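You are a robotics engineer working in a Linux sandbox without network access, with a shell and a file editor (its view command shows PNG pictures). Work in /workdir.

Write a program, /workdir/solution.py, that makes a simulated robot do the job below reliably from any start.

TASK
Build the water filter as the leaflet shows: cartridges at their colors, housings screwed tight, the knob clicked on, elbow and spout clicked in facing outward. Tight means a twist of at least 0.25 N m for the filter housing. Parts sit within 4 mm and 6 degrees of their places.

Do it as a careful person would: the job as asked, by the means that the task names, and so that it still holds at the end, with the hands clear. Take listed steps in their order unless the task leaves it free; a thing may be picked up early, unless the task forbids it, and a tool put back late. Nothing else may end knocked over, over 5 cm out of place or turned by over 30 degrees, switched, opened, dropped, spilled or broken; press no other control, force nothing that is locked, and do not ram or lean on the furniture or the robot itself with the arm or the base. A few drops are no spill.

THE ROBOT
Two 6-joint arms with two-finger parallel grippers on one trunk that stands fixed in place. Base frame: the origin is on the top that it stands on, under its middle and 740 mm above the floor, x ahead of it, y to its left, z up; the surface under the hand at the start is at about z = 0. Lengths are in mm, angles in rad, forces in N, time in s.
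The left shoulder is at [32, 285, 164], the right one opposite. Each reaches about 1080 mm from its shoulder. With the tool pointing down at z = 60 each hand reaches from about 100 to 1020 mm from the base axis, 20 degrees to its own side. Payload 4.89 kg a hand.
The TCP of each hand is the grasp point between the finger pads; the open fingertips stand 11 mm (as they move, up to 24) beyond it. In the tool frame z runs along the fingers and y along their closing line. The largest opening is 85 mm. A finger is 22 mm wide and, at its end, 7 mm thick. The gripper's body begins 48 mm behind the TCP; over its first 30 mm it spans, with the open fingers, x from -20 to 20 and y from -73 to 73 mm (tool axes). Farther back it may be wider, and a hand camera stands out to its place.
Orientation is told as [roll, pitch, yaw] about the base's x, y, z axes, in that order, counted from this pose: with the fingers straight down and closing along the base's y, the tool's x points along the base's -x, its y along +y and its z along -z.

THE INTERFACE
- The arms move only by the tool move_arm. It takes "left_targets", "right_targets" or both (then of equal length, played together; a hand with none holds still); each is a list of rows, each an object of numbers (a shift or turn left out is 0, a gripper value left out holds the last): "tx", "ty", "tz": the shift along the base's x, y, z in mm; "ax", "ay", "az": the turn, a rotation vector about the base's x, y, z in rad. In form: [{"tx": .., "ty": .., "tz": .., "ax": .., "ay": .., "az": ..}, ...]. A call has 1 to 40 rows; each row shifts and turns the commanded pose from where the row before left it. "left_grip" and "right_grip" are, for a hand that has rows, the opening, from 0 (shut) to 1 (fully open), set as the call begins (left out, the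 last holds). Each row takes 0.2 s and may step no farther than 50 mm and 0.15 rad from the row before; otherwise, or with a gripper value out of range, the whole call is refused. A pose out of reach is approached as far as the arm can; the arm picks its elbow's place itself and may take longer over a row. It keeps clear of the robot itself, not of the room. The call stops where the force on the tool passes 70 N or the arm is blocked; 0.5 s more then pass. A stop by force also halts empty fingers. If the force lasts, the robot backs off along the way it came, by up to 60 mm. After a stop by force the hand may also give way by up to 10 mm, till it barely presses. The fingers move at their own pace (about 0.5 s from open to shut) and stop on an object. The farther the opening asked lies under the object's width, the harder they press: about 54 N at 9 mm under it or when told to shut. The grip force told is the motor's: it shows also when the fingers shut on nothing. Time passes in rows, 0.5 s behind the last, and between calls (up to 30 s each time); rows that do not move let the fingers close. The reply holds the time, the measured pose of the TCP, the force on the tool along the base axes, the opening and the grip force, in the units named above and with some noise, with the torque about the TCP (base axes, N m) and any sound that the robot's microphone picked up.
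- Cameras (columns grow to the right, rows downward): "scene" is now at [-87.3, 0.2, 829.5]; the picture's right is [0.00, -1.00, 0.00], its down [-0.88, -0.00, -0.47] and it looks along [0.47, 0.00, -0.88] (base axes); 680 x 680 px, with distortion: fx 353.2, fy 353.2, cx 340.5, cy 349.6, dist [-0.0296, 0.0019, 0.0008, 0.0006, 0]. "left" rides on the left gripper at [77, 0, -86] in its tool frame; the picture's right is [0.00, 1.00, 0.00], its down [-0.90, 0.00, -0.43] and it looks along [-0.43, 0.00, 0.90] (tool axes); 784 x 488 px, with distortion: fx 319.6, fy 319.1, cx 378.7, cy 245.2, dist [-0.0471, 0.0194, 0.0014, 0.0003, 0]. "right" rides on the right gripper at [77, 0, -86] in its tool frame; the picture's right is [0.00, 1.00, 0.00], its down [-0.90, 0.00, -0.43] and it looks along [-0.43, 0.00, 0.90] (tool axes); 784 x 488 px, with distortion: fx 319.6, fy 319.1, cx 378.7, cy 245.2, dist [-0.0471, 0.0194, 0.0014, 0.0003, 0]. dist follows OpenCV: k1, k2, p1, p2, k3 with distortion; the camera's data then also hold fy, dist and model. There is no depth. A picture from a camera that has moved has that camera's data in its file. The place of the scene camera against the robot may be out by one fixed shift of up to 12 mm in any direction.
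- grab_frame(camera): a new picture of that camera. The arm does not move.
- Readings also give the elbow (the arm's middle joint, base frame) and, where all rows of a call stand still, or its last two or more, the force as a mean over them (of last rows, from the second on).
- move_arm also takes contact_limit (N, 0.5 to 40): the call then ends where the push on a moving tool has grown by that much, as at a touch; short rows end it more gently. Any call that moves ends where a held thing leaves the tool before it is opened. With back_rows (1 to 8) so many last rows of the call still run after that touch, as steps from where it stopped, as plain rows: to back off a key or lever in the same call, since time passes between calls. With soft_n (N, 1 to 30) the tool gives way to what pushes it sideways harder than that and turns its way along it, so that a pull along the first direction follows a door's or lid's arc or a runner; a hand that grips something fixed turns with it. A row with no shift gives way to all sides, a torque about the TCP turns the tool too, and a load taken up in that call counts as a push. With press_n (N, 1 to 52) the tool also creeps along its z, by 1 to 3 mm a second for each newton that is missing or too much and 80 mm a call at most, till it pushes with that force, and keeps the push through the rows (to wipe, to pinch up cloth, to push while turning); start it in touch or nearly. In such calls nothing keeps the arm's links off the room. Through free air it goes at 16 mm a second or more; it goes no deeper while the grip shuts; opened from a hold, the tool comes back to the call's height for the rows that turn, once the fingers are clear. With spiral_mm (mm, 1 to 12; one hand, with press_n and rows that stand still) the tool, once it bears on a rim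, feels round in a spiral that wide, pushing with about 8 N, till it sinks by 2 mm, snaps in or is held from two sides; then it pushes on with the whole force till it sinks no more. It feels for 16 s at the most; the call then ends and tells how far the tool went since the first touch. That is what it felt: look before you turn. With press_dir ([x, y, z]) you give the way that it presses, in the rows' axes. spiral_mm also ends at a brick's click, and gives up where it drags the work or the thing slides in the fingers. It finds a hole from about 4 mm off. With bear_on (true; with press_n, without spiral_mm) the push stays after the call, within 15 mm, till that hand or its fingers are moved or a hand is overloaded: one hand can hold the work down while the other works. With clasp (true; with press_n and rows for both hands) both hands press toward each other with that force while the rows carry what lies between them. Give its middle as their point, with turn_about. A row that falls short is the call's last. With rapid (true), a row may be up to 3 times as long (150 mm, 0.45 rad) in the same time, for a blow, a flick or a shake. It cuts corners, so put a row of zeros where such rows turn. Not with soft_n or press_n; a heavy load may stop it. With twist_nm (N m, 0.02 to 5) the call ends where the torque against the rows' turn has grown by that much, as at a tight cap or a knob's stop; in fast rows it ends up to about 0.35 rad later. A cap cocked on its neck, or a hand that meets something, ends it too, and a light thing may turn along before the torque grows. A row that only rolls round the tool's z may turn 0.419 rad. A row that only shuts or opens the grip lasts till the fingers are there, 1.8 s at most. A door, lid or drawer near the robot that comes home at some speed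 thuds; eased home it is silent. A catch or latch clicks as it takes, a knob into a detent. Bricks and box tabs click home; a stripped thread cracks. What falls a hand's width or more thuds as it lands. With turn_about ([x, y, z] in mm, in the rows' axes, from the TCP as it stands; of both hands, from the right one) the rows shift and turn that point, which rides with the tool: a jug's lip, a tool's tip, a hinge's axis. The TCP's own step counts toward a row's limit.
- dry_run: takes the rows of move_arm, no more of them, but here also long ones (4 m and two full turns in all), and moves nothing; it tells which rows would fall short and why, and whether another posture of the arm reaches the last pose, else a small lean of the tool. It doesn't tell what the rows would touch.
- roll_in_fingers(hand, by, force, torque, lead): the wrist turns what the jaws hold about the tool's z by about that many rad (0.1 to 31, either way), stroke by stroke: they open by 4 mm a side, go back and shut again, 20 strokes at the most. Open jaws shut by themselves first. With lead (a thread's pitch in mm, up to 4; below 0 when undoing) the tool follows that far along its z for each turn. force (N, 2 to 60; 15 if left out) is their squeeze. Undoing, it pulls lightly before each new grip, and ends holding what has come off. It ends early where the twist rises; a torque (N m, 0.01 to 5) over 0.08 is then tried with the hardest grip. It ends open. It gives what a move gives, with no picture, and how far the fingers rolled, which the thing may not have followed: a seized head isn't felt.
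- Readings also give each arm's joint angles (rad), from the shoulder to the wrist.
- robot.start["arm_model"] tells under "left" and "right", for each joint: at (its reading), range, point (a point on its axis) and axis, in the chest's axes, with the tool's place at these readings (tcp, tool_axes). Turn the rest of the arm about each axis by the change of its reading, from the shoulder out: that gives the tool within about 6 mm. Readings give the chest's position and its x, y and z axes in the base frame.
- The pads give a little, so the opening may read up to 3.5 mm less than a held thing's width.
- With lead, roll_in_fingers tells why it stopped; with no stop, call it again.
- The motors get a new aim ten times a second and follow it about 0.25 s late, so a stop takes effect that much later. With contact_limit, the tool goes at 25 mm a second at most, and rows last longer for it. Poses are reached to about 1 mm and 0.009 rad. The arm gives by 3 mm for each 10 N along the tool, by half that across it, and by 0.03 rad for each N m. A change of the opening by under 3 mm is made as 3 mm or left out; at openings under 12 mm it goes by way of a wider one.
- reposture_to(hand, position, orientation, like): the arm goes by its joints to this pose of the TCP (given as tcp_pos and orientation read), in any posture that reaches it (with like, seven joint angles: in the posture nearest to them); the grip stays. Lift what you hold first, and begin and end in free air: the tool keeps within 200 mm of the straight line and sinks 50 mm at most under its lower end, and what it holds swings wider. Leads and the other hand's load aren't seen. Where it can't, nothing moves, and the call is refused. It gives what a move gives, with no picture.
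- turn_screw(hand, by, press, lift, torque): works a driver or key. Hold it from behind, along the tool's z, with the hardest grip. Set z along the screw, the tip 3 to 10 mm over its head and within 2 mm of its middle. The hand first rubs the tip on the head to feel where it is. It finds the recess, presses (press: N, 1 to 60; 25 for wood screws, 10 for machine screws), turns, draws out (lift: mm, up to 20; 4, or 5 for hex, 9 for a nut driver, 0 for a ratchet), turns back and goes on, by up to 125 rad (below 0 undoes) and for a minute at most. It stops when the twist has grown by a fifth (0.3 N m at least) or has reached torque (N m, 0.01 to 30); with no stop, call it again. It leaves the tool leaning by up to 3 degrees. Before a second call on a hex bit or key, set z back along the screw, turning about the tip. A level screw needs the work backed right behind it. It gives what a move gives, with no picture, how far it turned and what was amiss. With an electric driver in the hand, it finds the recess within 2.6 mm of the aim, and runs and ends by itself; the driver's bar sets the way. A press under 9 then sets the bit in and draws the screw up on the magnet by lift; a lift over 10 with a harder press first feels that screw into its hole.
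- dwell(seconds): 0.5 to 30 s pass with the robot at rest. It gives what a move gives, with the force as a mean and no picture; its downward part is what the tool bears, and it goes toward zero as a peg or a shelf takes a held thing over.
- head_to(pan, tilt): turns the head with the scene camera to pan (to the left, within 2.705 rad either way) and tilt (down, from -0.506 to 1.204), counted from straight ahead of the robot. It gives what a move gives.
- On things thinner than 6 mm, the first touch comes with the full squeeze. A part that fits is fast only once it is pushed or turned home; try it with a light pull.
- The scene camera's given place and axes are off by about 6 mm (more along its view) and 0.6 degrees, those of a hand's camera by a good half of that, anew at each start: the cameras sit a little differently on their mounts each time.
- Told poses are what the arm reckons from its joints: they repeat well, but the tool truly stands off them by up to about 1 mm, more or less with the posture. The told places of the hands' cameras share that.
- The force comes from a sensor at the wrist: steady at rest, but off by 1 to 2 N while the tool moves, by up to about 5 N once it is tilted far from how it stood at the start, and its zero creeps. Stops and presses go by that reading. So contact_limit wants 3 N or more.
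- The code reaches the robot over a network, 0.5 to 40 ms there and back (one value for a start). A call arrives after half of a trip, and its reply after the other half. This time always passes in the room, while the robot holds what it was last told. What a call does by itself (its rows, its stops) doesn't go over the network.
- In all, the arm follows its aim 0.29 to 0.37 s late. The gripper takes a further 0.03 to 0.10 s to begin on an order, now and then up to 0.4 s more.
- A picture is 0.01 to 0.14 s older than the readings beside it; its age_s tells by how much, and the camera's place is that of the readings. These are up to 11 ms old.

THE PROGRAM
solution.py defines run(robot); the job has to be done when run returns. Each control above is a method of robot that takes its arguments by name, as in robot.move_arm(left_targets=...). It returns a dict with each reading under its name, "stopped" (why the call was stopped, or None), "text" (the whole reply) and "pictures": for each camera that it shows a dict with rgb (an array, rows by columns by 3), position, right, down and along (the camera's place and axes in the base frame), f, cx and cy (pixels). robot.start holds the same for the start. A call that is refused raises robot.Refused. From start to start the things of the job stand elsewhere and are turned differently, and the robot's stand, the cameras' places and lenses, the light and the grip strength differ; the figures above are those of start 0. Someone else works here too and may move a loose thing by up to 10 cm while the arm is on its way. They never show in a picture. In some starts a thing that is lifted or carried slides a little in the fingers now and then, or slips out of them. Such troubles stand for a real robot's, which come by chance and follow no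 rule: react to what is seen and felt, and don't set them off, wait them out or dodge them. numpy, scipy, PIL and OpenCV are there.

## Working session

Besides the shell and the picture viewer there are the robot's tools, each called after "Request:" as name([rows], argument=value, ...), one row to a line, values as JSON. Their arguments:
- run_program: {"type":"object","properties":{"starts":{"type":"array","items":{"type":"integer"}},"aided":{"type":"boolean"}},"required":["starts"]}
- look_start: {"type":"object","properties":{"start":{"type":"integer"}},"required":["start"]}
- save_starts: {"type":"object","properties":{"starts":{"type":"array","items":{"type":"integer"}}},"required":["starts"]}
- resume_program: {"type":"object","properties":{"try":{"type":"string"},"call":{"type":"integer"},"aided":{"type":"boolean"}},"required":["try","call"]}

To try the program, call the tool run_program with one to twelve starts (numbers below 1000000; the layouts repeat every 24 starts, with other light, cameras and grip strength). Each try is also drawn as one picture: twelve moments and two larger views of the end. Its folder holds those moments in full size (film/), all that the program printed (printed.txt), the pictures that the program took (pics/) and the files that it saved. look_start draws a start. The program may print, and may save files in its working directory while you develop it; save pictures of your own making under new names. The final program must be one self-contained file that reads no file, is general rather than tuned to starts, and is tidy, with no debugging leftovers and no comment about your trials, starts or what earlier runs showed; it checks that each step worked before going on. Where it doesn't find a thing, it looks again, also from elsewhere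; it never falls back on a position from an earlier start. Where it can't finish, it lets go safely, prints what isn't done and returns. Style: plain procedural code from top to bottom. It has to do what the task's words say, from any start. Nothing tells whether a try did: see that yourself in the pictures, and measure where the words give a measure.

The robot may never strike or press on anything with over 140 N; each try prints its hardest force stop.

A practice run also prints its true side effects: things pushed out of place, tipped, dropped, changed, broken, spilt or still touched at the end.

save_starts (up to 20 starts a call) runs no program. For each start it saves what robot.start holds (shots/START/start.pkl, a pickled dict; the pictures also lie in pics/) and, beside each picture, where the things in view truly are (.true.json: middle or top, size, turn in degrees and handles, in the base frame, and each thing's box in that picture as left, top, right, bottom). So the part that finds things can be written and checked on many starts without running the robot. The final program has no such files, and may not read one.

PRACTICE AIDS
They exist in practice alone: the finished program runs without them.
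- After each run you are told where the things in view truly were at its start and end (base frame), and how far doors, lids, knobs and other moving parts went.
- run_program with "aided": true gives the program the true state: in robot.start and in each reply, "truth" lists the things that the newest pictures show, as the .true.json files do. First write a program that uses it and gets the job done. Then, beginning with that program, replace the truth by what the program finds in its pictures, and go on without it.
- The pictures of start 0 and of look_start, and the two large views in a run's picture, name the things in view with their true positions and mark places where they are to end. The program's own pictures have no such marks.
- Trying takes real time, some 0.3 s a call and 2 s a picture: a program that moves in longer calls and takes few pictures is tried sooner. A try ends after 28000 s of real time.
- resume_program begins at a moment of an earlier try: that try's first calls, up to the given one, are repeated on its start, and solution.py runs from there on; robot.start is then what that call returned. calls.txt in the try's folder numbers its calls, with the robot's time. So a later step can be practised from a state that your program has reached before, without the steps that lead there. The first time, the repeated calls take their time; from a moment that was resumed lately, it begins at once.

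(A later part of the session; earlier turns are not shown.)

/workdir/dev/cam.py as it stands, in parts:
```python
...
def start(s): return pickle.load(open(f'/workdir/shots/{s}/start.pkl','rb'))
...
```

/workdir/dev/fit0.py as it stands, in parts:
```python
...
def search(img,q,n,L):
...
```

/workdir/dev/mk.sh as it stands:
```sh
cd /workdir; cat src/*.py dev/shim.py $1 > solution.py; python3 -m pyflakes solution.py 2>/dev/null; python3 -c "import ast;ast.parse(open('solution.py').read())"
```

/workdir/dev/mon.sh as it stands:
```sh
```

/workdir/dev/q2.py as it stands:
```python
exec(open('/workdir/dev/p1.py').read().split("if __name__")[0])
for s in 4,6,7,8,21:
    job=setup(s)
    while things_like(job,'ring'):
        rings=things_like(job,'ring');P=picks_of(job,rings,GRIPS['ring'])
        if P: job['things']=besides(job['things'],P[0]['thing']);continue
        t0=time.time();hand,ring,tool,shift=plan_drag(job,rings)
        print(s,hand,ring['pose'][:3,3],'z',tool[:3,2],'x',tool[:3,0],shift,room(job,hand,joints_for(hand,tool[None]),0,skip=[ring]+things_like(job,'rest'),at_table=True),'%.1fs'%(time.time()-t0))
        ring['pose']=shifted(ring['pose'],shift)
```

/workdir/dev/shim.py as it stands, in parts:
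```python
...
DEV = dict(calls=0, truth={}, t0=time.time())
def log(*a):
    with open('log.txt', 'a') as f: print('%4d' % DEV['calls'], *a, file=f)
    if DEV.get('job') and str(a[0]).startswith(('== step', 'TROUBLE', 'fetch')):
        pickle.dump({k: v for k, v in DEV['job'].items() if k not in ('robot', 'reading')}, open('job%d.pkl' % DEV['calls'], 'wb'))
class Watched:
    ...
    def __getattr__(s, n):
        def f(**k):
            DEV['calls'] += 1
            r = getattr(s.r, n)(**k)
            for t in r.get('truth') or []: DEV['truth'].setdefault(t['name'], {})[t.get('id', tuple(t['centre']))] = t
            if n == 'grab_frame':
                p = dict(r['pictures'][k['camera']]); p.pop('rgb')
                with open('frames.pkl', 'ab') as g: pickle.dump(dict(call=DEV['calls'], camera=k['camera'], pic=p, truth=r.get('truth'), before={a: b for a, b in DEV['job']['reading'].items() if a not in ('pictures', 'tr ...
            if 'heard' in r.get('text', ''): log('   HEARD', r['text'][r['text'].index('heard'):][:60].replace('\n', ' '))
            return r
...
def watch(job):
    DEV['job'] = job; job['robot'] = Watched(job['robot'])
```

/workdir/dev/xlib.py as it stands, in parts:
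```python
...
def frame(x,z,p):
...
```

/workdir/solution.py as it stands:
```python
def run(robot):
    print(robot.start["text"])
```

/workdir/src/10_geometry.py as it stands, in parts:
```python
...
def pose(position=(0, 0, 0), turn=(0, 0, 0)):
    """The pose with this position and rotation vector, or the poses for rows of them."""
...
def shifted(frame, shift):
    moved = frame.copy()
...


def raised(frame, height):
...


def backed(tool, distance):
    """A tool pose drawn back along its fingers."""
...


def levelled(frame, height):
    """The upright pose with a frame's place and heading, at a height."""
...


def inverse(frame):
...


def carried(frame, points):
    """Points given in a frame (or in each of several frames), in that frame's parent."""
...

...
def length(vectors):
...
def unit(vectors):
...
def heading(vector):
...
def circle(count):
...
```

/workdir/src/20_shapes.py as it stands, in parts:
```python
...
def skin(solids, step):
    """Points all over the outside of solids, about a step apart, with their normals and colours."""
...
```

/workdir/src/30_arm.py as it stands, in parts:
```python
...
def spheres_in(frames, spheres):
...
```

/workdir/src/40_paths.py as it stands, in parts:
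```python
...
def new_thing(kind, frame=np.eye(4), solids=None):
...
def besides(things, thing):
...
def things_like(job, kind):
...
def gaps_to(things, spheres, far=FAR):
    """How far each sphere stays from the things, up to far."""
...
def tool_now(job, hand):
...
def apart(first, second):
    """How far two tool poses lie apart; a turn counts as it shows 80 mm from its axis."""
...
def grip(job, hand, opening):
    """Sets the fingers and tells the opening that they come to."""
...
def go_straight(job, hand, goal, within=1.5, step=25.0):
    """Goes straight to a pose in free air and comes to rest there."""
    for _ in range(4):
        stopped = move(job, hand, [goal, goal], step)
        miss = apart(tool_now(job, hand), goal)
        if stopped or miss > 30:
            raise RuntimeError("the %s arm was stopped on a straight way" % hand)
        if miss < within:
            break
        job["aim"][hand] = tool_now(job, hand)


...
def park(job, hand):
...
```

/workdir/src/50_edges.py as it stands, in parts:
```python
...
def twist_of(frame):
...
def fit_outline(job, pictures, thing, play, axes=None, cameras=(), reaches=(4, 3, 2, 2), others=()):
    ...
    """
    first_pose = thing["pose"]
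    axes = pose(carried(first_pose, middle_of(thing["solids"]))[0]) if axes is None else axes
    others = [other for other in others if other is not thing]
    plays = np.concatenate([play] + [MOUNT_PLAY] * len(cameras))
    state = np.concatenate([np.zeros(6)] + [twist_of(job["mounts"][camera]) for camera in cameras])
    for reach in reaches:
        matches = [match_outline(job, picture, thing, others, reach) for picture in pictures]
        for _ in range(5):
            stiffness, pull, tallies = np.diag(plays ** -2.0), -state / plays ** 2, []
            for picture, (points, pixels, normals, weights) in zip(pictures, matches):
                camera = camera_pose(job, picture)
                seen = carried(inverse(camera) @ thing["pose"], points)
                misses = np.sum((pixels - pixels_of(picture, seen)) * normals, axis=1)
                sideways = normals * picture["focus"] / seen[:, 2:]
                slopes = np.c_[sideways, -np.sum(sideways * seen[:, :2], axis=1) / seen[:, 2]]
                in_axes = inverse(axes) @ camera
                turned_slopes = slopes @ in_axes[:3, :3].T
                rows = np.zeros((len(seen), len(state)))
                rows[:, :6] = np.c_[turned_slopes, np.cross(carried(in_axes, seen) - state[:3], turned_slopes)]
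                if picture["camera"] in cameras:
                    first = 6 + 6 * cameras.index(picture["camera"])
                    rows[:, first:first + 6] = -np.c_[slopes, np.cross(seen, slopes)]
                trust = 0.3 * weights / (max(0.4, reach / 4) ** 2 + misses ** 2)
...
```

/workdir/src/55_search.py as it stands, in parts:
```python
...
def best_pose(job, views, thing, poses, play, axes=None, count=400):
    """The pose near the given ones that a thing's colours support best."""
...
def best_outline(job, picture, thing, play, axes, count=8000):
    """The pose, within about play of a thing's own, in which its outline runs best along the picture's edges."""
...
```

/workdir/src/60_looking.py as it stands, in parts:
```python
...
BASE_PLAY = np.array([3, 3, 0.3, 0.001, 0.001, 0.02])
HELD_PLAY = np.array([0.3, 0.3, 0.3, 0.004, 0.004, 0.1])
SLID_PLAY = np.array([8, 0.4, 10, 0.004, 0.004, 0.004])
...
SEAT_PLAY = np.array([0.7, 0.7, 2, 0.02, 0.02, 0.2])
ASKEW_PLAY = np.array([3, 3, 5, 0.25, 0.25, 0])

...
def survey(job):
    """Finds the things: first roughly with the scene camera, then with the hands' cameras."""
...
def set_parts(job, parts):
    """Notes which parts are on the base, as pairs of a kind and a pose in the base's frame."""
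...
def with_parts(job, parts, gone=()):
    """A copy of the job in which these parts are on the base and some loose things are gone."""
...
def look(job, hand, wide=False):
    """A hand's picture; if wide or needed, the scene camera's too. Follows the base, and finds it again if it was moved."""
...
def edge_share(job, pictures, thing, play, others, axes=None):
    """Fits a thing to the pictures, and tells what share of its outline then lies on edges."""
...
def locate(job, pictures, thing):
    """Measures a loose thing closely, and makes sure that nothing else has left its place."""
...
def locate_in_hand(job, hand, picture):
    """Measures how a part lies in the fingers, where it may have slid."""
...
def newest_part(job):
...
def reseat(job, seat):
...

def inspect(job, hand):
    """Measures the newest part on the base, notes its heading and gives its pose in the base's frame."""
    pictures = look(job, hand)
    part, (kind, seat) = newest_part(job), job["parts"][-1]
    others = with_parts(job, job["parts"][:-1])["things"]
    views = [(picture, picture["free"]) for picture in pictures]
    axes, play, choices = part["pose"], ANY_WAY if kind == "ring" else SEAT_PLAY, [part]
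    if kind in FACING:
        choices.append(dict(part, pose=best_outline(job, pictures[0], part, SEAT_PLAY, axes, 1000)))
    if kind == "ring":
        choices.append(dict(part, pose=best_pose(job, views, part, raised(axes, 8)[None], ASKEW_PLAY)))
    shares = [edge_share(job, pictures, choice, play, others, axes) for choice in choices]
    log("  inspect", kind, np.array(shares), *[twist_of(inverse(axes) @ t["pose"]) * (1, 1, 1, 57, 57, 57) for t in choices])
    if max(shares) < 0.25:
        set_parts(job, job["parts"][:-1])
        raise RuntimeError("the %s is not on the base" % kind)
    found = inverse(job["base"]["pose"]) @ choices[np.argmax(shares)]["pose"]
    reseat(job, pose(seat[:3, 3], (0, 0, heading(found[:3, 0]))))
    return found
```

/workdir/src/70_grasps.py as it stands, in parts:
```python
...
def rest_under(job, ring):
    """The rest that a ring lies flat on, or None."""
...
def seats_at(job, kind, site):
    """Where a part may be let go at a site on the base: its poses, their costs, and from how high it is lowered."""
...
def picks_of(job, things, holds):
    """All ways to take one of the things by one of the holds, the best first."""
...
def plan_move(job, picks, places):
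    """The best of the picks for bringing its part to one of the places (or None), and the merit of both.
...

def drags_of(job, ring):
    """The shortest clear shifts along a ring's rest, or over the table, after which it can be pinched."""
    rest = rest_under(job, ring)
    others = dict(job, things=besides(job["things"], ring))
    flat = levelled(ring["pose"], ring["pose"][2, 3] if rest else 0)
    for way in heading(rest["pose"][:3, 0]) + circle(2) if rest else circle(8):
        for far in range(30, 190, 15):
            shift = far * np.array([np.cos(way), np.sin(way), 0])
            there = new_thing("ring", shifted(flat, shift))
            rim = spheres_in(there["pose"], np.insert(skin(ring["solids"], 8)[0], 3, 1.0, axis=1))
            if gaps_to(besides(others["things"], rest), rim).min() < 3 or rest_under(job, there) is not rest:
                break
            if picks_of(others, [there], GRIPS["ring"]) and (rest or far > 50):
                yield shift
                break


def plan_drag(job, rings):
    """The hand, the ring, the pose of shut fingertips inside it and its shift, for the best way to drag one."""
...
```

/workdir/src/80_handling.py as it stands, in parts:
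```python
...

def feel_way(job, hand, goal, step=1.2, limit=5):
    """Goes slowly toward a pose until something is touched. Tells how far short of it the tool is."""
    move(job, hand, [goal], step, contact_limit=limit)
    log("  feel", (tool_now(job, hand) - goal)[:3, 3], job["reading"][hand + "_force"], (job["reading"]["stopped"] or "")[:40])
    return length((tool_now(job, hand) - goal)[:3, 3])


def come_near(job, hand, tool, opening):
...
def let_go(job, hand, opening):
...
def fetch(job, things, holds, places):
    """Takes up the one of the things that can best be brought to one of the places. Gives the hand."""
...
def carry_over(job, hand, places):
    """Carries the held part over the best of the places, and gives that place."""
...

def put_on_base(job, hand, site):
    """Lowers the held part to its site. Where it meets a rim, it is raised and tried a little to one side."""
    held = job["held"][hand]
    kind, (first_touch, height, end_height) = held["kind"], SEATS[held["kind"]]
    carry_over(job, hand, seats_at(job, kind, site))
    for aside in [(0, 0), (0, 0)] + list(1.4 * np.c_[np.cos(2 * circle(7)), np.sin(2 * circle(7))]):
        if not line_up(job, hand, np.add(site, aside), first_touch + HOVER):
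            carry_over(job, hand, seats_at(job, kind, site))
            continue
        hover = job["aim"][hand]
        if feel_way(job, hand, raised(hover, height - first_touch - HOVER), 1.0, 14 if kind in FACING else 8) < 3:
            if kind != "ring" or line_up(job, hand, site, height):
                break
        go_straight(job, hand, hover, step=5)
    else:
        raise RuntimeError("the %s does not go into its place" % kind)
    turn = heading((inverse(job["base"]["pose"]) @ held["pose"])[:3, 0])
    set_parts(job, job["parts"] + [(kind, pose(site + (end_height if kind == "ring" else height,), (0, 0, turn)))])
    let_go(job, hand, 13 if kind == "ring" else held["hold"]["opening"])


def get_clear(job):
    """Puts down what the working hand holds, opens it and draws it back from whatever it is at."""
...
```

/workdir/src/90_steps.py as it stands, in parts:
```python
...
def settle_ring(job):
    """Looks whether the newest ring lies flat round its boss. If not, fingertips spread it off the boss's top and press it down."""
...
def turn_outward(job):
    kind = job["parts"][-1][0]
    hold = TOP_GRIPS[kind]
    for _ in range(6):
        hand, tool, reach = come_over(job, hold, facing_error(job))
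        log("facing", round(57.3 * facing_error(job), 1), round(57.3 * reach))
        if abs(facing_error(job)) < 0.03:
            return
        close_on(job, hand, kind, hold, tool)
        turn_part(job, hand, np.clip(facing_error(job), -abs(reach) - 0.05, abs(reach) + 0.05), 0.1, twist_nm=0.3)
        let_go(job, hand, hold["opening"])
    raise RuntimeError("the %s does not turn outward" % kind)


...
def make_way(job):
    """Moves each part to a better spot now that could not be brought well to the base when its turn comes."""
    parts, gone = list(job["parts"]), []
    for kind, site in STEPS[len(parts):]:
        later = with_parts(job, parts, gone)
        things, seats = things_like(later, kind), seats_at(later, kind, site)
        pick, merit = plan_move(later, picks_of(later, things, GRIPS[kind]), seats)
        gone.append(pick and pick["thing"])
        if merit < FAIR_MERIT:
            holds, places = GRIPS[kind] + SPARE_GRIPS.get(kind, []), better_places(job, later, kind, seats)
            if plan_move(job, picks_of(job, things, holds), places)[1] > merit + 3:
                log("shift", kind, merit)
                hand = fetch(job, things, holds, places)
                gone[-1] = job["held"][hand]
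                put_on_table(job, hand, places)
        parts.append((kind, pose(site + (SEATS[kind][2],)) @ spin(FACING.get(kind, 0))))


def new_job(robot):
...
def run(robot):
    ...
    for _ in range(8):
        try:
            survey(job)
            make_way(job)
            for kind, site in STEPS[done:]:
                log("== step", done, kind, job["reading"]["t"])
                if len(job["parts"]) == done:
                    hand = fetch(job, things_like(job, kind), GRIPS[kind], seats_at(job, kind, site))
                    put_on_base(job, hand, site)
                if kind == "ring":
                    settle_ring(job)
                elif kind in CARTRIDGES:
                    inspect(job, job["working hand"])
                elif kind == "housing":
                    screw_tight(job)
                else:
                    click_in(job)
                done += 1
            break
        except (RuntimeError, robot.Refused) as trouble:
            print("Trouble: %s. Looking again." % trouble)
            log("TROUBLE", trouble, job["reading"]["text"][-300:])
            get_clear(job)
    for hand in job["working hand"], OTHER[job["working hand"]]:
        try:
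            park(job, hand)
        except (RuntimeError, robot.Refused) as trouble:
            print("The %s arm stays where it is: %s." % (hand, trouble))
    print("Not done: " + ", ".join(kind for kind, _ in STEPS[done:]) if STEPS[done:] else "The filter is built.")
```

```bash
cd /workdir && cat > dev/ed.py <<'E'
def sub(f, a, b):
    f='/workdir/src/'+[n for n in __import__('os').listdir('/workdir/src') if n.startswith(f)][0]
    s=open(f).read(); assert s.count(a)==1,(f,a,s.count(a))
    open(f,'w').write(s.replace(a,b))
def redef(f, name, new):
    import re
    f='/workdir/src/'+[n for n in __import__('os').listdir('/workdir/src') if n.startswith(f)][0]
    s=open(f).read(); a=s.index('def %s('%name); m=re.compile(r'\n\n\n(?=\S)').search(s,a); b=m.start() if m else len(s.rstrip('\n'))
    open(f,'w').write(s[:a]+new.strip('\n')+s[b:])
E
python3 - <<'E'
exec(open('/workdir/dev/ed.py').read())
redef('70','drags_of','''
def drags_of(job, ring):
    """Short clear shifts along a ring's rest, or over the table, after which it can well be pinched."""
    rest, others, drags = rest_under(job, ring), besides(job["things"], ring), []
    flat = levelled(ring["pose"], ring["pose"][2, 3] if rest else 0)
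    rim = np.insert(skin(ring["solids"], 8)[0], 3, 1.0, axis=1)
    for way in heading(rest["pose"][:3, 0]) + circle(2) if rest else circle(8):
        shifts = []
        for shift in np.outer(range(30, 190, 15), (np.cos(way), np.sin(way), 0)):
            there = new_thing("ring", shifted(flat, shift))
            if gaps_to(besides(others, rest), spheres_in(there["pose"], rim)).min() < 3 or rest_under(job, there) is not rest:
                break
            if len(shifts) < 2 and picks_of(dict(job, things=others), [there], GRIPS["ring"]):
                shifts.append(shift)
        drags += shifts[-1:]
    return drags
''')
redef('80','close_on','''
def skim(job, hand, tool, clearance):
    """Touches what a ring lies on, and raises the fingertips just clear of it. Tells how much too high they are."""
    go_straight(job, hand, backed(tool, 8), within=0.8)
    short = feel_way(job, hand, backed(tool, -5), 0.4, 3.5) - 5
    go_straight(job, hand, raised(tool_now(job, hand), clearance), within=0.35)
    return short


def close_on(job, hand, kind, hold, tool):
    """Comes to a tool pose along the fingers and shuts them on a part."""
    if hold["wall"]:
        short = skim(job, hand, tool, 0.9)
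    else:
        go_straight(job, hand, backed(tool, 32), within=0.8)
        short = feel_way(job, hand, tool, 3)
    if short > 3:
        raise RuntimeError("something is in the way to the " + kind)
    width = grip(job, hand, hold["shut"])
    log("  closed", kind, width, job["reading"][hand + "_finger_force"])
    if abs(width - hold["width"]) > 3.5:
        raise RuntimeError("the fingers missed the " + kind)


def drag_ring(job, rings):
    """Draws a ring that cannot be pinched to a better spot, with shut fingertips inside it."""
    hand, ring, tool, shift = plan_drag(job, rings)
    log("drag", hand, ring["pose"][:3, 3], shift, tool[:3, 2])
    come_near(job, hand, tool, 0)
    planned = ring["pose"][:3, 3] * (1, 1, 0)
    locate(job, look(job, hand, wide=True), ring)
    if skim(job, hand, shifted(tool, ring["pose"][:3, 3] * (1, 1, 0) - planned), 1.8) > 3:
        raise RuntimeError("something is in the way to the ring")
    end = shifted(job["aim"][hand], shift)
    if feel_way(job, hand, shifted(end, DRAG_SLACK * unit(shift)), 3) > 3:
        raise RuntimeError("something is in the way of the ring")
    go_straight(job, hand, end)
    flat = levelled(ring["pose"], ring["pose"][2, 3] if rest_under(job, ring) else 0)
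    ring.update(pose=shifted(flat, shift), leans=False)
    let_go(job, hand, 0)
''')
sub('80','''    for _ in range(4):
        pick = plan_move(job, picks_of(job, things, holds), places)[0]
        if pick is None:
            break
''','''    for _ in range(5):
        pick = plan_move(job, picks_of(job, things, holds), places)[0]
        if pick is None and holds[0]["wall"]:
            drag_ring(job, things)
            continue
        if pick is None:
            break
''')
sub('90','if merit < FAIR_MERIT:','if merit < FAIR_MERIT and kind != "ring":')
# line_up / put_on_base
redef('80','line_up','''
def line_up(job, hand, site, height, aside=(0, 0, 0)):
    """Holds the part upright over a site, its foot at a height. False if that is not near where it is."""
    held = job["held"][hand]
    for _ in range(4):
        locate_in_hand(job, hand, look(job, hand)[0])
        seat = levelled(held["pose"], held["pose"][2, 3])
        seat[:2, 3] = (carried(job["base"]["pose"], (*site, 0))[0] + aside)[:2]
        if apart(seat @ inverse(held["in hand"]), tool_now(job, hand)) > 15:
            return False
        seat[2, 3] = height
        miss = apart(seat, held["pose"])
        log("  line up", (seat - held["pose"])[:3, 3])
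        go_straight(job, hand, seat @ inverse(held["in hand"]), within=0.5, step=8)
        if miss < (1.2 if held["kind"] == "ring" else 2.5):
            break
    return True


def lower(job, hand, depth, limit):
    """Lowers the held part gently, and follows where a chamfer leads it. Tells whether it got so deep."""
    height = job["aim"][hand][2, 3] - depth
    for _ in range(4):
        before = job["aim"][hand]
        if feel_way(job, hand, raised(before, height - before[2, 3]), 1.0, limit) < 2.5:
            return True
        if length((tool_now(job, hand) - before)[:2, 3]) < 0.6:
            break
    return False
''')
redef('80','put_on_base','''
def put_on_base(job, hand, site):
    """Lowers the held part to its site. Where it meets a rim, it is raised and tried a little to one side."""
    held = job["held"][hand]
    kind, (first_touch, height, end_height) = held["kind"], SEATS[held["kind"]]
    carry_over(job, hand, seats_at(job, kind, site))
    for along_view, across_view in ASIDE:
        closing = job["aim"][hand][:3, 1]
        if not line_up(job, hand, site, first_touch + HOVER, along_view * np.cross(UP, closing) + across_view * closing):
            carry_over(job, hand, seats_at(job, kind, site))
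            continue
        hover = job["aim"][hand]
        if lower(job, hand, first_touch + HOVER - height, 14 if kind in FACING else 8):
            if kind != "ring" or line_up(job, hand, site, height):
                break
        go_straight(job, hand, hover, step=5)
    else:
        raise RuntimeError("the %s does not go into its place" % kind)
    turn = heading((inverse(job["base"]["pose"]) @ held["pose"])[:3, 0])
    set_parts(job, job["parts"] + [(kind, pose(site + (end_height if kind == "ring" else height,), (0, 0, turn)))])
    let_go(job, hand, 13 if kind == "ring" else held["hold"]["opening"])
''')
sub('80','''def feel_way(''','''# Where a part is tried in turn: along and across the view of the hand's camera, which tells distance least well.
ASIDE = [(0, 0), (0, 0), (1.5, 0), (-1.5, 0), (3, 0), (-3, 0), (0.8, 1.4), (-0.8, -1.4), (0.8, -1.4), (-0.8, 1.4),
         (4.5, 0), (-4.5, 0)]


def feel_way(''')
sub('60','HELD_PLAY = np.array([0.3, 0.3, 0.3,','HELD_PLAY = np.array([0.3, 0.3, 1,')
sub('60','''ASKEW_PLAY =''','''FLAT_PLAY = np.array([1, 1, 0.5, 0.005, 0.005, 0.01])
ASKEW_PLAY =''')
redef('60','inspect','''
def inspect(job, hand):
    """Measures the newest part on the base, notes its heading and gives its pose in the base's frame."""
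    pictures = look(job, hand)
    part, (kind, seat) = newest_part(job), job["parts"][-1]
    others, axes = with_parts(job, job["parts"][:-1])["things"], part["pose"]
    choices = [(part, FLAT_PLAY if kind == "ring" else SEAT_PLAY, 0)]
    if kind in FACING:
        choices.append((dict(part, pose=best_outline(job, pictures[0], part, SEAT_PLAY, axes, 1000)), SEAT_PLAY, 0))
    for height in (8, 20) if kind == "ring" else ():
        views = [(picture, picture["free"]) for picture in pictures]
        choices.append((dict(part, pose=best_pose(job, views, part, raised(axes, height)[None], ASKEW_PLAY)), ANY_WAY, 0.12))
    shares = [edge_share(job, pictures, choice, play, others, axes) - doubt for choice, play, doubt in choices]
    log("  inspect", kind, np.array(shares), *[twist_of(inverse(axes) @ t[0]["pose"]) * (1, 1, 1, 57, 57, 57) for t in choices])
    if max(shares) < 0.25:
        set_parts(job, job["parts"][:-1])
        raise RuntimeError("the %s is not on the base" % kind)
    found = inverse(job["base"]["pose"]) @ choices[np.argmax(shares)][0]["pose"]
    reseat(job, pose(seat[:3, 3], (0, 0, heading(found[:3, 0]))))
    return found
''')
sub('90','''            get_clear(job)
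''','''            try:
                get_clear(job)
            except (RuntimeError, robot.Refused) as trouble:
                print("Trouble: %s." % trouble)
''')
E
python3 dev/q2.py
cat > dev/x6.py <<'E'

# ring-only test with deliberate misplacement
_line_up = line_up
def line_up(job, hand, site, height, aside=(0, 0, 0)):
    if height < 65:
        aside = DEV['off']
    return _line_up(job, hand, site, height, aside)
def tr(name):
    return [(t['centre'], t['tilt']) for t in DEV.get('last') or [] if name in t['name']]
def run(robot):
    job = new_job(robot); watch(job); survey(job)
    rng = np.random.default_rng(int(abs(job['base']['pose'][0, 3])))
    for site, off in zip(BOSSES, (1.8, 2.4, 3.2)):
        a = rng.uniform(0, 7); DEV['off'] = off * np.array([np.cos(a), np.sin(a), 0])
        log('== step ring', DEV['off'])
        try:
            hand = fetch(job, things_like(job, 'ring'), GRIPS['ring'], seats_at(job, 'ring', site))
            put_on_base(job, hand, site)
            settle_ring(job)
        except RuntimeError as e:
            log('TROUBLE', e, job['reading']['text'][-300:]); print(e); get_clear(job); survey(job)
    park(job, job['working hand'])
E
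python3 - <<'E'
s=open('/workdir/dev/shim.py').read()
s=s.replace("""            if n == 'grab_frame':
""","""            if n == 'grab_frame' and r.get('truth') and DEV['job']['parts'] and k['camera'] != 'scene':
                at = (DEV['job']['base']['pose'] @ DEV['job']['parts'][-1][1])[:2, 3]; w = DEV['job']['parts'][-1][0].split()[-1]
                for t in r['truth']:
                    if w in t['name'] and length(t['centre'][:2] - at) < 40: log('      truth', w, t['centre'], 'tilt', t['tilt'], 'yaw', t['yaw'])
            if n == 'grab_frame':
""",1)
open('/workdir/dev/shim.py','w').write(s)
E
sh dev/mk.sh dev/x6.py; pgrep -fa mon.sh; nproc; free -m
```

```text
4 left [ 197.43 -421.03   11.98] z [-0.21 -0.12 -0.97] x [ 0.06 -0.99  0.11] [-3.54 74.92  0.  ] [32.] 0.3s
6 left [ 281.68 -460.84   12.  ] z [-0.06 -0.1  -0.99] x [-0.04 -0.99  0.11] [ 1.87 44.96  0.  ] [32.] 0.3s
7 right [ 256.38 -518.72   11.99] z [-0.12  0.21 -0.97] x [-0.12 -0.97 -0.19] [ 8.   74.57  0.  ] [32.] 0.2s
8 left [ 192.18 -368.99   12.  ] z [-0.1  -0.06 -0.99] x [ 0.9   0.43 -0.12] [-25.93  54.11   0.  ] [9.71] 0.2s
8 left [ 228.75 -444.91   12.  ] z [-0.1  -0.06 -0.99] x [ 0.9   0.43 -0.12] [-64.83 135.26   0.  ] [11.29] 0.3s
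21 left [ 235.54 -479.78   11.99] z [-0.12 -0.21 -0.97] x [-0.03 -0.98  0.21] [ 3.17 74.93  0.  ] [32.] 0.2s
6182 sh dev/mon.sh
2
               total        used        free      shared  buff/cache   available
Mem:            3984         393        3523          13         294        3590
Swap:              0           0           0
```

Request:
run_program(starts=[4,6,7,8,21,45], aided=true)

```text
start 4: the program ran to its end; ended at 409 s after 180 calls; force stops 0; side effects: none; picture: runs/041_start4/film.png
truly, at the start (base frame, mm): water filter base middle [318.0, -22.0, 33.0], turned 46.0 degrees; seal ring middle [190.0, -253.0, 15.0], turned -87.0 degrees; white filter cartridge middle [150.0, 189.0, 45.0], turned -122.0 degrees; seal ring middle [194.0, -337.0, 15.0], turned -87.0 degrees; black filter cartridge middle [207.0, 352.0, 45.0], turned 124.0 degrees; green filter cartridge middle [185.0, 259.0, 45.0], turned 57.0 degrees; filter housing middle [418.0, 239.0, 28.0], turned 116.0 degrees; filter housing middle [387.0, 423.0, 28.0], turned 45.0 degrees; filter housing middle [562.0, 332.0, 28.0], turned 36.0 degrees; inlet elbow middle [342.0, -250.0, 9.0], turned 54.0 degrees; flow knob middle [310.0, -345.0, 11.0], turned -13.0 degrees; filter spout middle [585.0, -439.0, 10.0], turned 87.0 degrees; water filter leaflet middle [635.0, -31.0, 133.0], turned -92.0 degrees; spout holder middle [447.0, -345.0, 11.0], turned -90.0 degrees
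truly, at the end (base frame, mm): water filter base middle [318.0, -22.0, 33.0], turned 46.0 degrees; seal ring middle [248.0, -94.0, 33.0], turned 168.0 degrees; white filter cartridge middle [150.0, 189.0, 45.0], turned -122.0 degrees; seal ring middle [310.0, -28.0, 33.0], turned -141.0 degrees; black filter cartridge middle [207.0, 352.0, 45.0], turned 124.0 degrees; seal ring middle [199.0, -396.0, 15.0], turned -86.0 degrees; green filter cartridge middle [185.0, 259.0, 45.0], turned 57.0 degrees; filter housing middle [418.0, 239.0, 28.0], turned 116.0 degrees; filter housing middle [387.0, 423.0, 28.0], turned 45.0 degrees; filter housing middle [562.0, 332.0, 28.0], turned 36.0 degrees; inlet elbow middle [342.0, -250.0, 9.0], turned 54.0 degrees; flow knob middle [310.0, -345.0, 11.0], turned -13.0 degrees; filter spout middle [585.0, -439.0, 10.0], turned 87.0 degrees
something is in the way of the ring

start 6: the program ran to its end; ended at 391 s after 195 calls; force stops 0; side effects: none; picture: runs/041_start6/film.png
truly, at the start (base frame, mm): water filter base middle [253.0, -201.0, 33.0], turned -14.0 degrees; seal ring middle [285.0, -377.0, 15.0], turned -92.0 degrees; white filter cartridge middle [212.0, 80.0, 45.0], turned -36.0 degrees; seal ring middle [281.0, -461.0, 15.0], turned -92.0 degrees; black filter cartridge middle [137.0, 150.0, 45.0], turned -10.0 degrees; seal ring middle [278.0, -545.0, 15.0], turned -92.0 degrees; green filter cartridge middle [264.0, 217.0, 45.0], turned -151.0 degrees; filter housing middle [335.0, 36.0, 28.0], turned 43.0 degrees; filter housing middle [372.0, 158.0, 28.0], turned -173.0 degrees; filter housing middle [521.0, 144.0, 28.0], turned -18.0 degrees; inlet elbow middle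 [642.0, -412.0, 9.0], turned 114.0 degrees; flow knob middle [358.0, -414.0, 11.0], turned -63.0 degrees; filter spout middle [444.0, -587.0, 10.0], turned -132.0 degrees; spout holder middle [447.0, -445.0, 11.0], turned -90.0 degrees; water filter leaflet middle [587.0, -130.0, 133.0], turned -90.0 degrees; seal rest middle [281.0, -461.0, 6.0], turned -92.0 degrees
truly, at the end (base frame, mm): water filter base middle [251.0, -200.0, 33.0], turned -15.0 degrees; seal ring middle [241.0, -196.0, 33.0], turned 82.0 degrees; white filter cartridge middle [212.0, 80.0, 45.0], turned -36.0 degrees; seal ring middle [329.0, -220.0, 33.0], turned 48.0 degrees; black filter cartridge middle [137.0, 150.0, 45.0], turned -10.0 degrees; seal ring middle [156.0, -174.0, 33.0], turned 68.0 degrees; green filter cartridge middle [264.0, 217.0, 45.0], turned -151.0 degrees; filter housing middle [335.0, 36.0, 28.0], turned 43.0 degrees; filter housing middle [372.0, 158.0, 28.0], turned -173.0 degrees; filter housing middle [521.0, 144.0, 28.0], turned -18.0 degrees; inlet elbow middle [642.0, -412.0, 9.0], turned 114.0 degrees; flow knob middle [358.0, -414.0, 11.0], turned -63.0 degrees; filter spout middle [444.0, -587.0, 10.0], turned -132.0 degrees

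start 7: the program crashed; ended at 239 s after 116 calls; force stops 0; side effects: none; picture: runs/041_start7/film.png
truly, at the start (base frame, mm): water filter base middle [313.0, -71.0, 33.0], turned 4.0 degrees; seal ring middle [275.0, -350.0, 15.0], turned -96.0 degrees; white filter cartridge middle [177.0, 60.0, 45.0], turned -118.0 degrees; black filter cartridge middle [119.0, 194.0, 45.0], turned -172.0 degrees; green filter cartridge middle [237.0, 213.0, 45.0], turned 14.0 degrees; filter housing middle [320.0, 113.0, 28.0], turned 34.0 degrees; filter housing middle [357.0, 242.0, 28.0], turned -133.0 degrees; filter housing middle [452.0, 95.0, 28.0], turned -70.0 degrees; inlet elbow middle [551.0, -365.0, 9.0], turned 62.0 degrees; flow knob middle [453.0, -268.0, 11.0], turned -66.0 degrees; filter spout middle [603.0, -487.0, 10.0], turned -26.0 degrees; water filter leaflet middle [634.0, -91.0, 133.0], turned -89.0 degrees; spout holder middle [447.0, -445.0, 11.0], turned -90.0 degrees
truly, at the end (base frame, mm): water filter base middle [313.0, -71.0, 33.0], turned 4.0 degrees; seal ring middle [213.0, -78.0, 33.0], turned -162.0 degrees; white filter cartridge middle [177.0, 60.0, 45.0], turned -118.0 degrees; seal ring middle [303.0, -73.0, 33.0], turned -160.0 degrees; black filter cartridge middle [119.0, 194.0, 45.0], turned -172.0 degrees; seal ring middle [266.0, -515.0, 15.0], turned -96.0 degrees; green filter cartridge middle [237.0, 213.0, 45.0], turned 14.0 degrees; filter housing middle [320.0, 113.0, 28.0], turned 34.0 degrees; filter housing middle [357.0, 242.0, 28.0], turned -133.0 degrees; filter housing middle [452.0, 95.0, 28.0], turned -70.0 degrees; inlet elbow middle [551.0, -365.0, 9.0], turned 62.0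 degrees; flow knob middle [453.0, -268.0, 11.0], turned -66.0 degrees; filter spout middle [603.0, -487.0, 10.0], turned -26.0 degrees; seal rest middle [274.0, -432.0, 6.0], turned -96.0 degrees; spout holder middle [447.0, -445.0, 11.0], turned -90.0 degrees
something is in the way of the ring
Traceback (most recent call last):
  File "solution.py", line 1931, in run
    hand = fetch(job, things_like(job, 'ring'), GRIPS['ring'], seats_at(job, 'ring', site))
  File "solution.py", line 1555, in fetch
    drag_ring(job, things)
    ~~~~~~~~~^^^^^^^^^^^^^
  File "solution.py", line 1543, in drag_ring
    raise RuntimeError("something is in the way of the ring")
RuntimeError: something is in the way of the ring

During handling of the above exception, another exception occurred:

Traceback (most recent call last):
  File "solution.py", line 1935, in run
    log('TROUBLE', e, job['reading']['text'][-300:]); print(e); get_clear(job); survey(job)
                                                                                ~~~~~~^^^^^
  File "solution.py", line 1103, in survey
    park(job, hand)
    ~~~~^^^^^^^^^^^
  File "solution.py", line 583, in park
    follow_way(job, hand, arm_at(hand, PARKED)[0][0])
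    ~~~~~~~~~~^^^^^^^^^^^^^^^^^^^^^^^^^^^^^^^^^^^^^^^
  File "solution.py", line 594, in follow_way
    raise NoWay("the %s arm finds no clear way" % hand)
<run_path>.NoWay: the right arm finds no clear way

start 8: the program ran to its end; ended at 486 s after 214 calls; force stops 0; side effects: none; picture: runs/041_start8/film.png
truly, at the start (base frame, mm): water filter base middle [276.0, -30.0, 33.0], turned -141.0 degrees; white filter cartridge middle [215.0, 268.0, 45.0], turned -78.0 degrees; black filter cartridge middle [200.0, 422.0, 45.0], turned 157.0 degrees; green filter cartridge middle [315.0, 337.0, 45.0], turned 85.0 degrees; filter housing middle [434.0, 244.0, 28.0], turned -130.0 degrees; filter housing middle [479.0, 379.0, 28.0], turned 122.0 degrees; filter housing middle [548.0, 264.0, 28.0], turned -64.0 degrees; inlet elbow middle [454.0, -238.0, 9.0], turned -15.0 degrees; flow knob middle [332.0, -258.0, 11.0], turned -162.0 degrees; filter spout middle [582.0, -399.0, 10.0], turned -58.0 degrees; water filter leaflet middle [621.0, -23.0, 133.0], turned -91.0 degrees; spout holder middle [447.0, -345.0, 11.0], turned -90.0 degrees
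truly, at the end (base frame, mm): water filter base middle [275.0, -30.0, 33.0], turned -142.0 degrees; seal ring middle [353.0, 33.0, 33.0], turned -8.0 degrees; white filter cartridge middle [215.0, 268.0, 45.0], turned -78.0 degrees; seal ring middle [212.0, -79.0, 43.0], turned 37.0 degrees; black filter cartridge middle [200.0, 422.0, 45.0], turned 157.0 degrees; seal ring middle [215.0, -414.0, 15.0], turned -64.0 degrees; green filter cartridge middle [315.0, 337.0, 45.0], turned 85.0 degrees; filter housing middle [434.0, 244.0, 28.0], turned -130.0 degrees; filter housing middle [479.0, 379.0, 28.0], turned 122.0 degrees; filter housing middle [548.0, 264.0, 28.0], turned -64.0 degrees; inlet elbow middle [454.0, -238.0, 9.0], turned -15.0 degrees; flow knob middle [332.0, -258.0, 11.0], turned -162.0 degrees; filter spout middle [582.0, -399.0, 10.0], turned -58.0 degrees
the ring is not where it was
a ring does not lie flat

start 21: the program crashed; ended at 0 s after 0 calls; force stops 0; side effects: none; picture: runs/041_start21/film.png
truly, at the start (base frame, mm): water filter base middle [287.0, -140.0, 33.0], turned -13.0 degrees; seal ring middle [244.0, -311.0, 15.0], turned -92.0 degrees; white filter cartridge middle [212.0, 85.0, 45.0], turned -28.0 degrees; seal ring middle [241.0, -395.0, 15.0], turned -92.0 degrees; black filter cartridge middle [254.0, 398.0, 45.0], turned 167.0 degrees; seal ring middle [238.0, -479.0, 15.0], turned -92.0 degrees; green filter cartridge middle [120.0, 179.0, 45.0], turned -76.0 degrees; filter housing middle [369.0, 64.0, 28.0], turned -92.0 degrees; filter housing middle [274.0, 249.0, 28.0], turned 82.0 degrees; filter housing middle [412.0, 212.0, 28.0], turned 20.0 degrees; inlet elbow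 middle [428.0, -294.0, 9.0], turned 72.0 degrees; flow knob middle [306.0, -276.0, 11.0], turned 88.0 degrees; filter spout middle [444.0, -447.0, 10.0], turned -16.0 degrees; water filter leaflet middle [643.0, -104.0, 133.0], turned -88.0 degrees; spout holder middle [483.0, -433.0, 11.0], turned -71.0 degrees; seal rest middle [241.0, -395.0, 6.0], turned -92.0 degrees
truly, at the end (base frame, mm): water filter base middle [287.0, -140.0, 33.0], turned -13.0 degrees; seal ring middle [244.0, -311.0, 15.0], turned -92.0 degrees; white filter cartridge middle [212.0, 85.0, 45.0], turned -28.0 degrees; seal ring middle [241.0, -395.0, 15.0], turned -92.0 degrees; black filter cartridge middle [254.0, 398.0, 45.0], turned 167.0 degrees; seal ring middle [238.0, -479.0, 15.0], turned -92.0 degrees; green filter cartridge middle [120.0, 179.0, 45.0], turned -76.0 degrees; filter housing middle [369.0, 64.0, 28.0], turned -92.0 degrees; filter housing middle [274.0, 249.0, 28.0], turned 82.0 degrees; filter housing middle [412.0, 212.0, 28.0], turned 20.0 degrees; inlet elbow middle [428.0, -294.0, 9.0], turned 72.0 degrees; flow knob middle [306.0, -276.0, 11.0], turned 88.0 degrees; filter spout middle [444.0, -447.0, 10.0], turned -16.0 degrees; water filter leaflet middle [643.0, -104.0, 133.0], turned -88.0 degrees; spout holder middle [483.0, -433.0, 11.0], turned -71.0 degrees; seal rest middle [241.0, -395.0, 6.0], turned -92.0 degrees
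Traceback (most recent call last):
  File "solution.py", line 1925, in run
    job = new_job(robot); watch(job); survey(job)
                                      ~~~~~~^^^^^
  File "solution.py", line 1103, in survey
    park(job, hand)
    ~~~~^^^^^^^^^^^
  File "solution.py", line 583, in park
    follow_way(job, hand, arm_at(hand, PARKED)[0][0])
    ~~~~~~~~~~^^^^^^^^^^^^^^^^^^^^^^^^^^^^^^^^^^^^^^^
  File "solution.py", line 594, in follow_way
    raise NoWay("the %s arm finds no clear way" % hand)
<run_path>.NoWay: the right arm finds no clear way

start 45: the program ran to its end; ended at 535 s after 266 calls; force stops 0; side effects: none; picture: runs/041_start45/film.png
truly, at the start (base frame, mm): water filter base middle [287.0, -140.0, 33.0], turned -13.0 degrees; seal ring middle [244.0, -311.0, 15.0], turned -92.0 degrees; white filter cartridge middle [212.0, 85.0, 45.0], turned -28.0 degrees; seal ring middle [241.0, -395.0, 15.0], turned -92.0 degrees; black filter cartridge middle [254.0, 398.0, 45.0], turned 167.0 degrees; seal ring middle [238.0, -479.0, 15.0], turned -92.0 degrees; green filter cartridge middle [120.0, 179.0, 45.0], turned -76.0 degrees; filter housing middle [369.0, 64.0, 28.0], turned -92.0 degrees; filter housing middle [274.0, 249.0, 28.0], turned 82.0 degrees; filter housing middle [412.0, 212.0, 28.0], turned 20.0 degrees; inlet elbow middle [428.0, -294.0, 9.0], turned 72.0 degrees; flow knob middle [306.0, -276.0, 11.0], turned 88.0 degrees; filter spout middle [444.0, -447.0, 10.0], turned -16.0 degrees; water filter leaflet middle [643.0, -104.0, 133.0], turned -88.0 degrees; spout holder middle [483.0, -433.0, 11.0], turned -71.0 degrees; seal rest middle [241.0, -395.0, 6.0], turned -92.0 degrees
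truly, at the end (base frame, mm): water filter base middle [284.0, -141.0, 33.0], turned -13.0 degrees; seal ring middle [186.0, -118.0, 33.0], turned -151.0 degrees; white filter cartridge middle [212.0, 85.0, 45.0], turned -28.0 degrees; seal ring middle [274.0, -137.0, 33.0], turned 153.0 degrees; black filter cartridge middle [254.0, 398.0, 45.0], turned 167.0 degrees; seal ring middle [362.0, -158.0, 33.0], turned -157.0 degrees; green filter cartridge middle [120.0, 179.0, 45.0], turned -76.0 degrees; filter housing middle [369.0, 64.0, 28.0], turned -92.0 degrees; filter housing middle [274.0, 249.0, 28.0], turned 82.0 degrees; filter housing middle [412.0, 212.0, 28.0], turned 20.0 degrees; inlet elbow middle [428.0, -294.0, 9.0], turned 72.0 degrees; flow knob middle [306.0, -276.0, 11.0], turned 88.0 degrees; filter spout middle [444.0, -447.0, 10.0], turned -16.0 degrees
a ring does not lie flat
```

```bash
cd /workdir && for s in 4 7 8 6 45; do echo "--- $s"; sed -n '/drag/,+9p' runs/041_start$s/log.txt | cut -c1-170; done; grep -n "" runs/041_start7/calls.txt | tail -12 | cut -c1-260
```

```text
--- 4
 152 drag left [ 198.48 -421.     11.99] [-2.82 59.93  0.  ] [-0.21 -0.12 -0.97]
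 155       truth ring [310.0, -28.0, 33.0] tilt 0 yaw -141.0
 156   base [  0. 211.] [  0. 366.] [-0.51  0.14  0.03 -0.03 -0.07  0.43]
 156   locate ring True 0.88 699 0.85
 158   feel [0.3  1.95 2.08] [0.0, -1.3, 2.0] stopped in row 32 (left hand): the force
 162   feel [  2.79 -38.92   0.8 ] [-0.1, -0.2, 0.5] stopped in row 13 (left hand): the force
 162 TROUBLE something is in the way of the ring -0.175]
chest position: [-0.1, 0.2, 163.9]
chest axes: [[1.0, 0.0, 0.0], [0.0, 1.0, 0.0], [0.0, 0.0, 1.0]]
head pan, tilt: [-0.012, 1.075]
--- 7
 104 drag right [ 256.53 -518.47   12.  ] [ 7.03 74.67  0.  ] [-0.12  0.21 -0.97]
 108       truth ring [303.0, -73.0, 33.0] tilt 0 yaw -160.0
 109   base [  1. 287.] [  1. 473.] [-0.29 -0.38  0.02 -0.04 -0.19  0.23]
 109   locate ring True 0.9 625 0.9
 112   feel [ 2.   -0.13  2.37] [0.5, 0.2, 1.3] stopped in row 27 (right hand): the forc
 114   feel [ -6.27 -60.23   0.9 ] [0.6, -0.1, 0.2] stopped in row 11 (right hand): the forc
 114 TROUBLE something is in the way of the ring 0.524]
chest position: [-0.0, 0.1, 164.0]
chest axes: [[1.0, 0.0, 0.0], [0.0, 1.0, 0.0], [0.0, 0.0, 1.0]]
head pan, tilt: [-0.295, 0.949]
--- 8
  74 drag left [ 191.9  -368.73   12.  ] [-26.29  53.93   0.  ] [-0.1  -0.06 -0.99]
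  77       truth ring [354.0, 33.0, 33.0] tilt 0 yaw -7.0
  78   base [ 16. 269.] [ 23. 431.] [ 0.01 -0.8   0.49  0.19 -0.67 -6.79]
  78   locate ring True 0.91 680 0.76
  80   feel [1.76 0.56 2.74] [-0.2, 0.1, 0.7] stopped in row 30 (left hand): the force
  82   feel [-0.83 -0.42  0.5 ] [0.4, -0.7, 2.3] 
  85 fetch ring left [ 165.34 -315.18   12.  ] lie [ 0.  0. -1.] merit 7.0
  88       truth ring [354.0, 33.0, 33.0] tilt 0 yaw -7.0
  89   base [126. 182.] [149. 364.] [ 1.54 -0.71  0.41  0.21 -0.3   4.13]
  89   locate ring True 0.9 713 0.81
--- 6
 108 drag left [ 281.74 -461.17   12.  ] [ 1.93 44.96  0.  ] [-0.06 -0.1  -0.99]
 111       truth ring [243.0, -196.0, 33.0] tilt 0 yaw 82.0
 112   base [  0. 363.] [  3. 576.] [-0.15  0.57  0.01 -0.06 -0.16  0.73]
 112   locate ring True 0.9 686 0.82
 116   feel [0.78 0.78 3.73] [-0.6, -0.3, 0.7] stopped in row 27 (left hand): the force
 121   feel [-0.16  0.95 -0.7 ] [-0.3, -0.2, 0.0] 
 124 fetch ring left [ 283.49 -416.64   12.  ] lie [ 0.  0. -1.] merit 6.7
 127       truth ring [243.0, -196.0, 33.0] tilt 0 yaw 82.0
 128   base [354. 355.] [598. 576.] [-0.49 -0.54  0.2   0.17 -1.06 -1.34]
 128   locate ring True 0.88 666 0.64
--- 45
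 136 drag left [ 238.14 -477.56   11.99] [ 2.46 59.95  0.  ] [-0.12 -0.21 -0.97]
 139       truth ring [276.0, -137.0, 33.0] tilt 0 yaw 153.0
 140   base [  0. 317.] [  0. 528.] [-0.8   0.4   0.03 -0.04 -0.21  0.69]
 140   locate ring True 0.9 858 0.73
 142   feel [ 1.71 -0.18  2.88] [-0.3, 0.3, 0.0] stopped in row 29 (left hand): the force
 147   feel [-0.07 -0.04 -0.4 ] [-0.6, -0.8, -0.1] 
 150 fetch ring left [ 240.34 -418.87   11.99] lie [ 0.  0. -1.] merit 6.7
 153       truth ring [276.0, -137.0, 33.0] tilt 0 yaw 153.0
 154   base [128. 271.] [162. 507.] [-1.47 -0.28  0.37 -0.03  0.01  2.01]
 154   locate ring True 0.91 703 0.69
105:105 211.1 s move_arm
106:106 216.5 s move_arm
107:107 223.0 s move_arm
108:108 223.0 s grab_frame
109:109 223.2 s grab_frame
110:110 225.4 s move_arm
111:111 226.4 s move_arm
112:112 232.3 s move_arm
113:113 233.4 s move_arm
114:114 236.0 s move_arm
115:115 237.0 s move_arm
116:116 239.0 s move_arm
```

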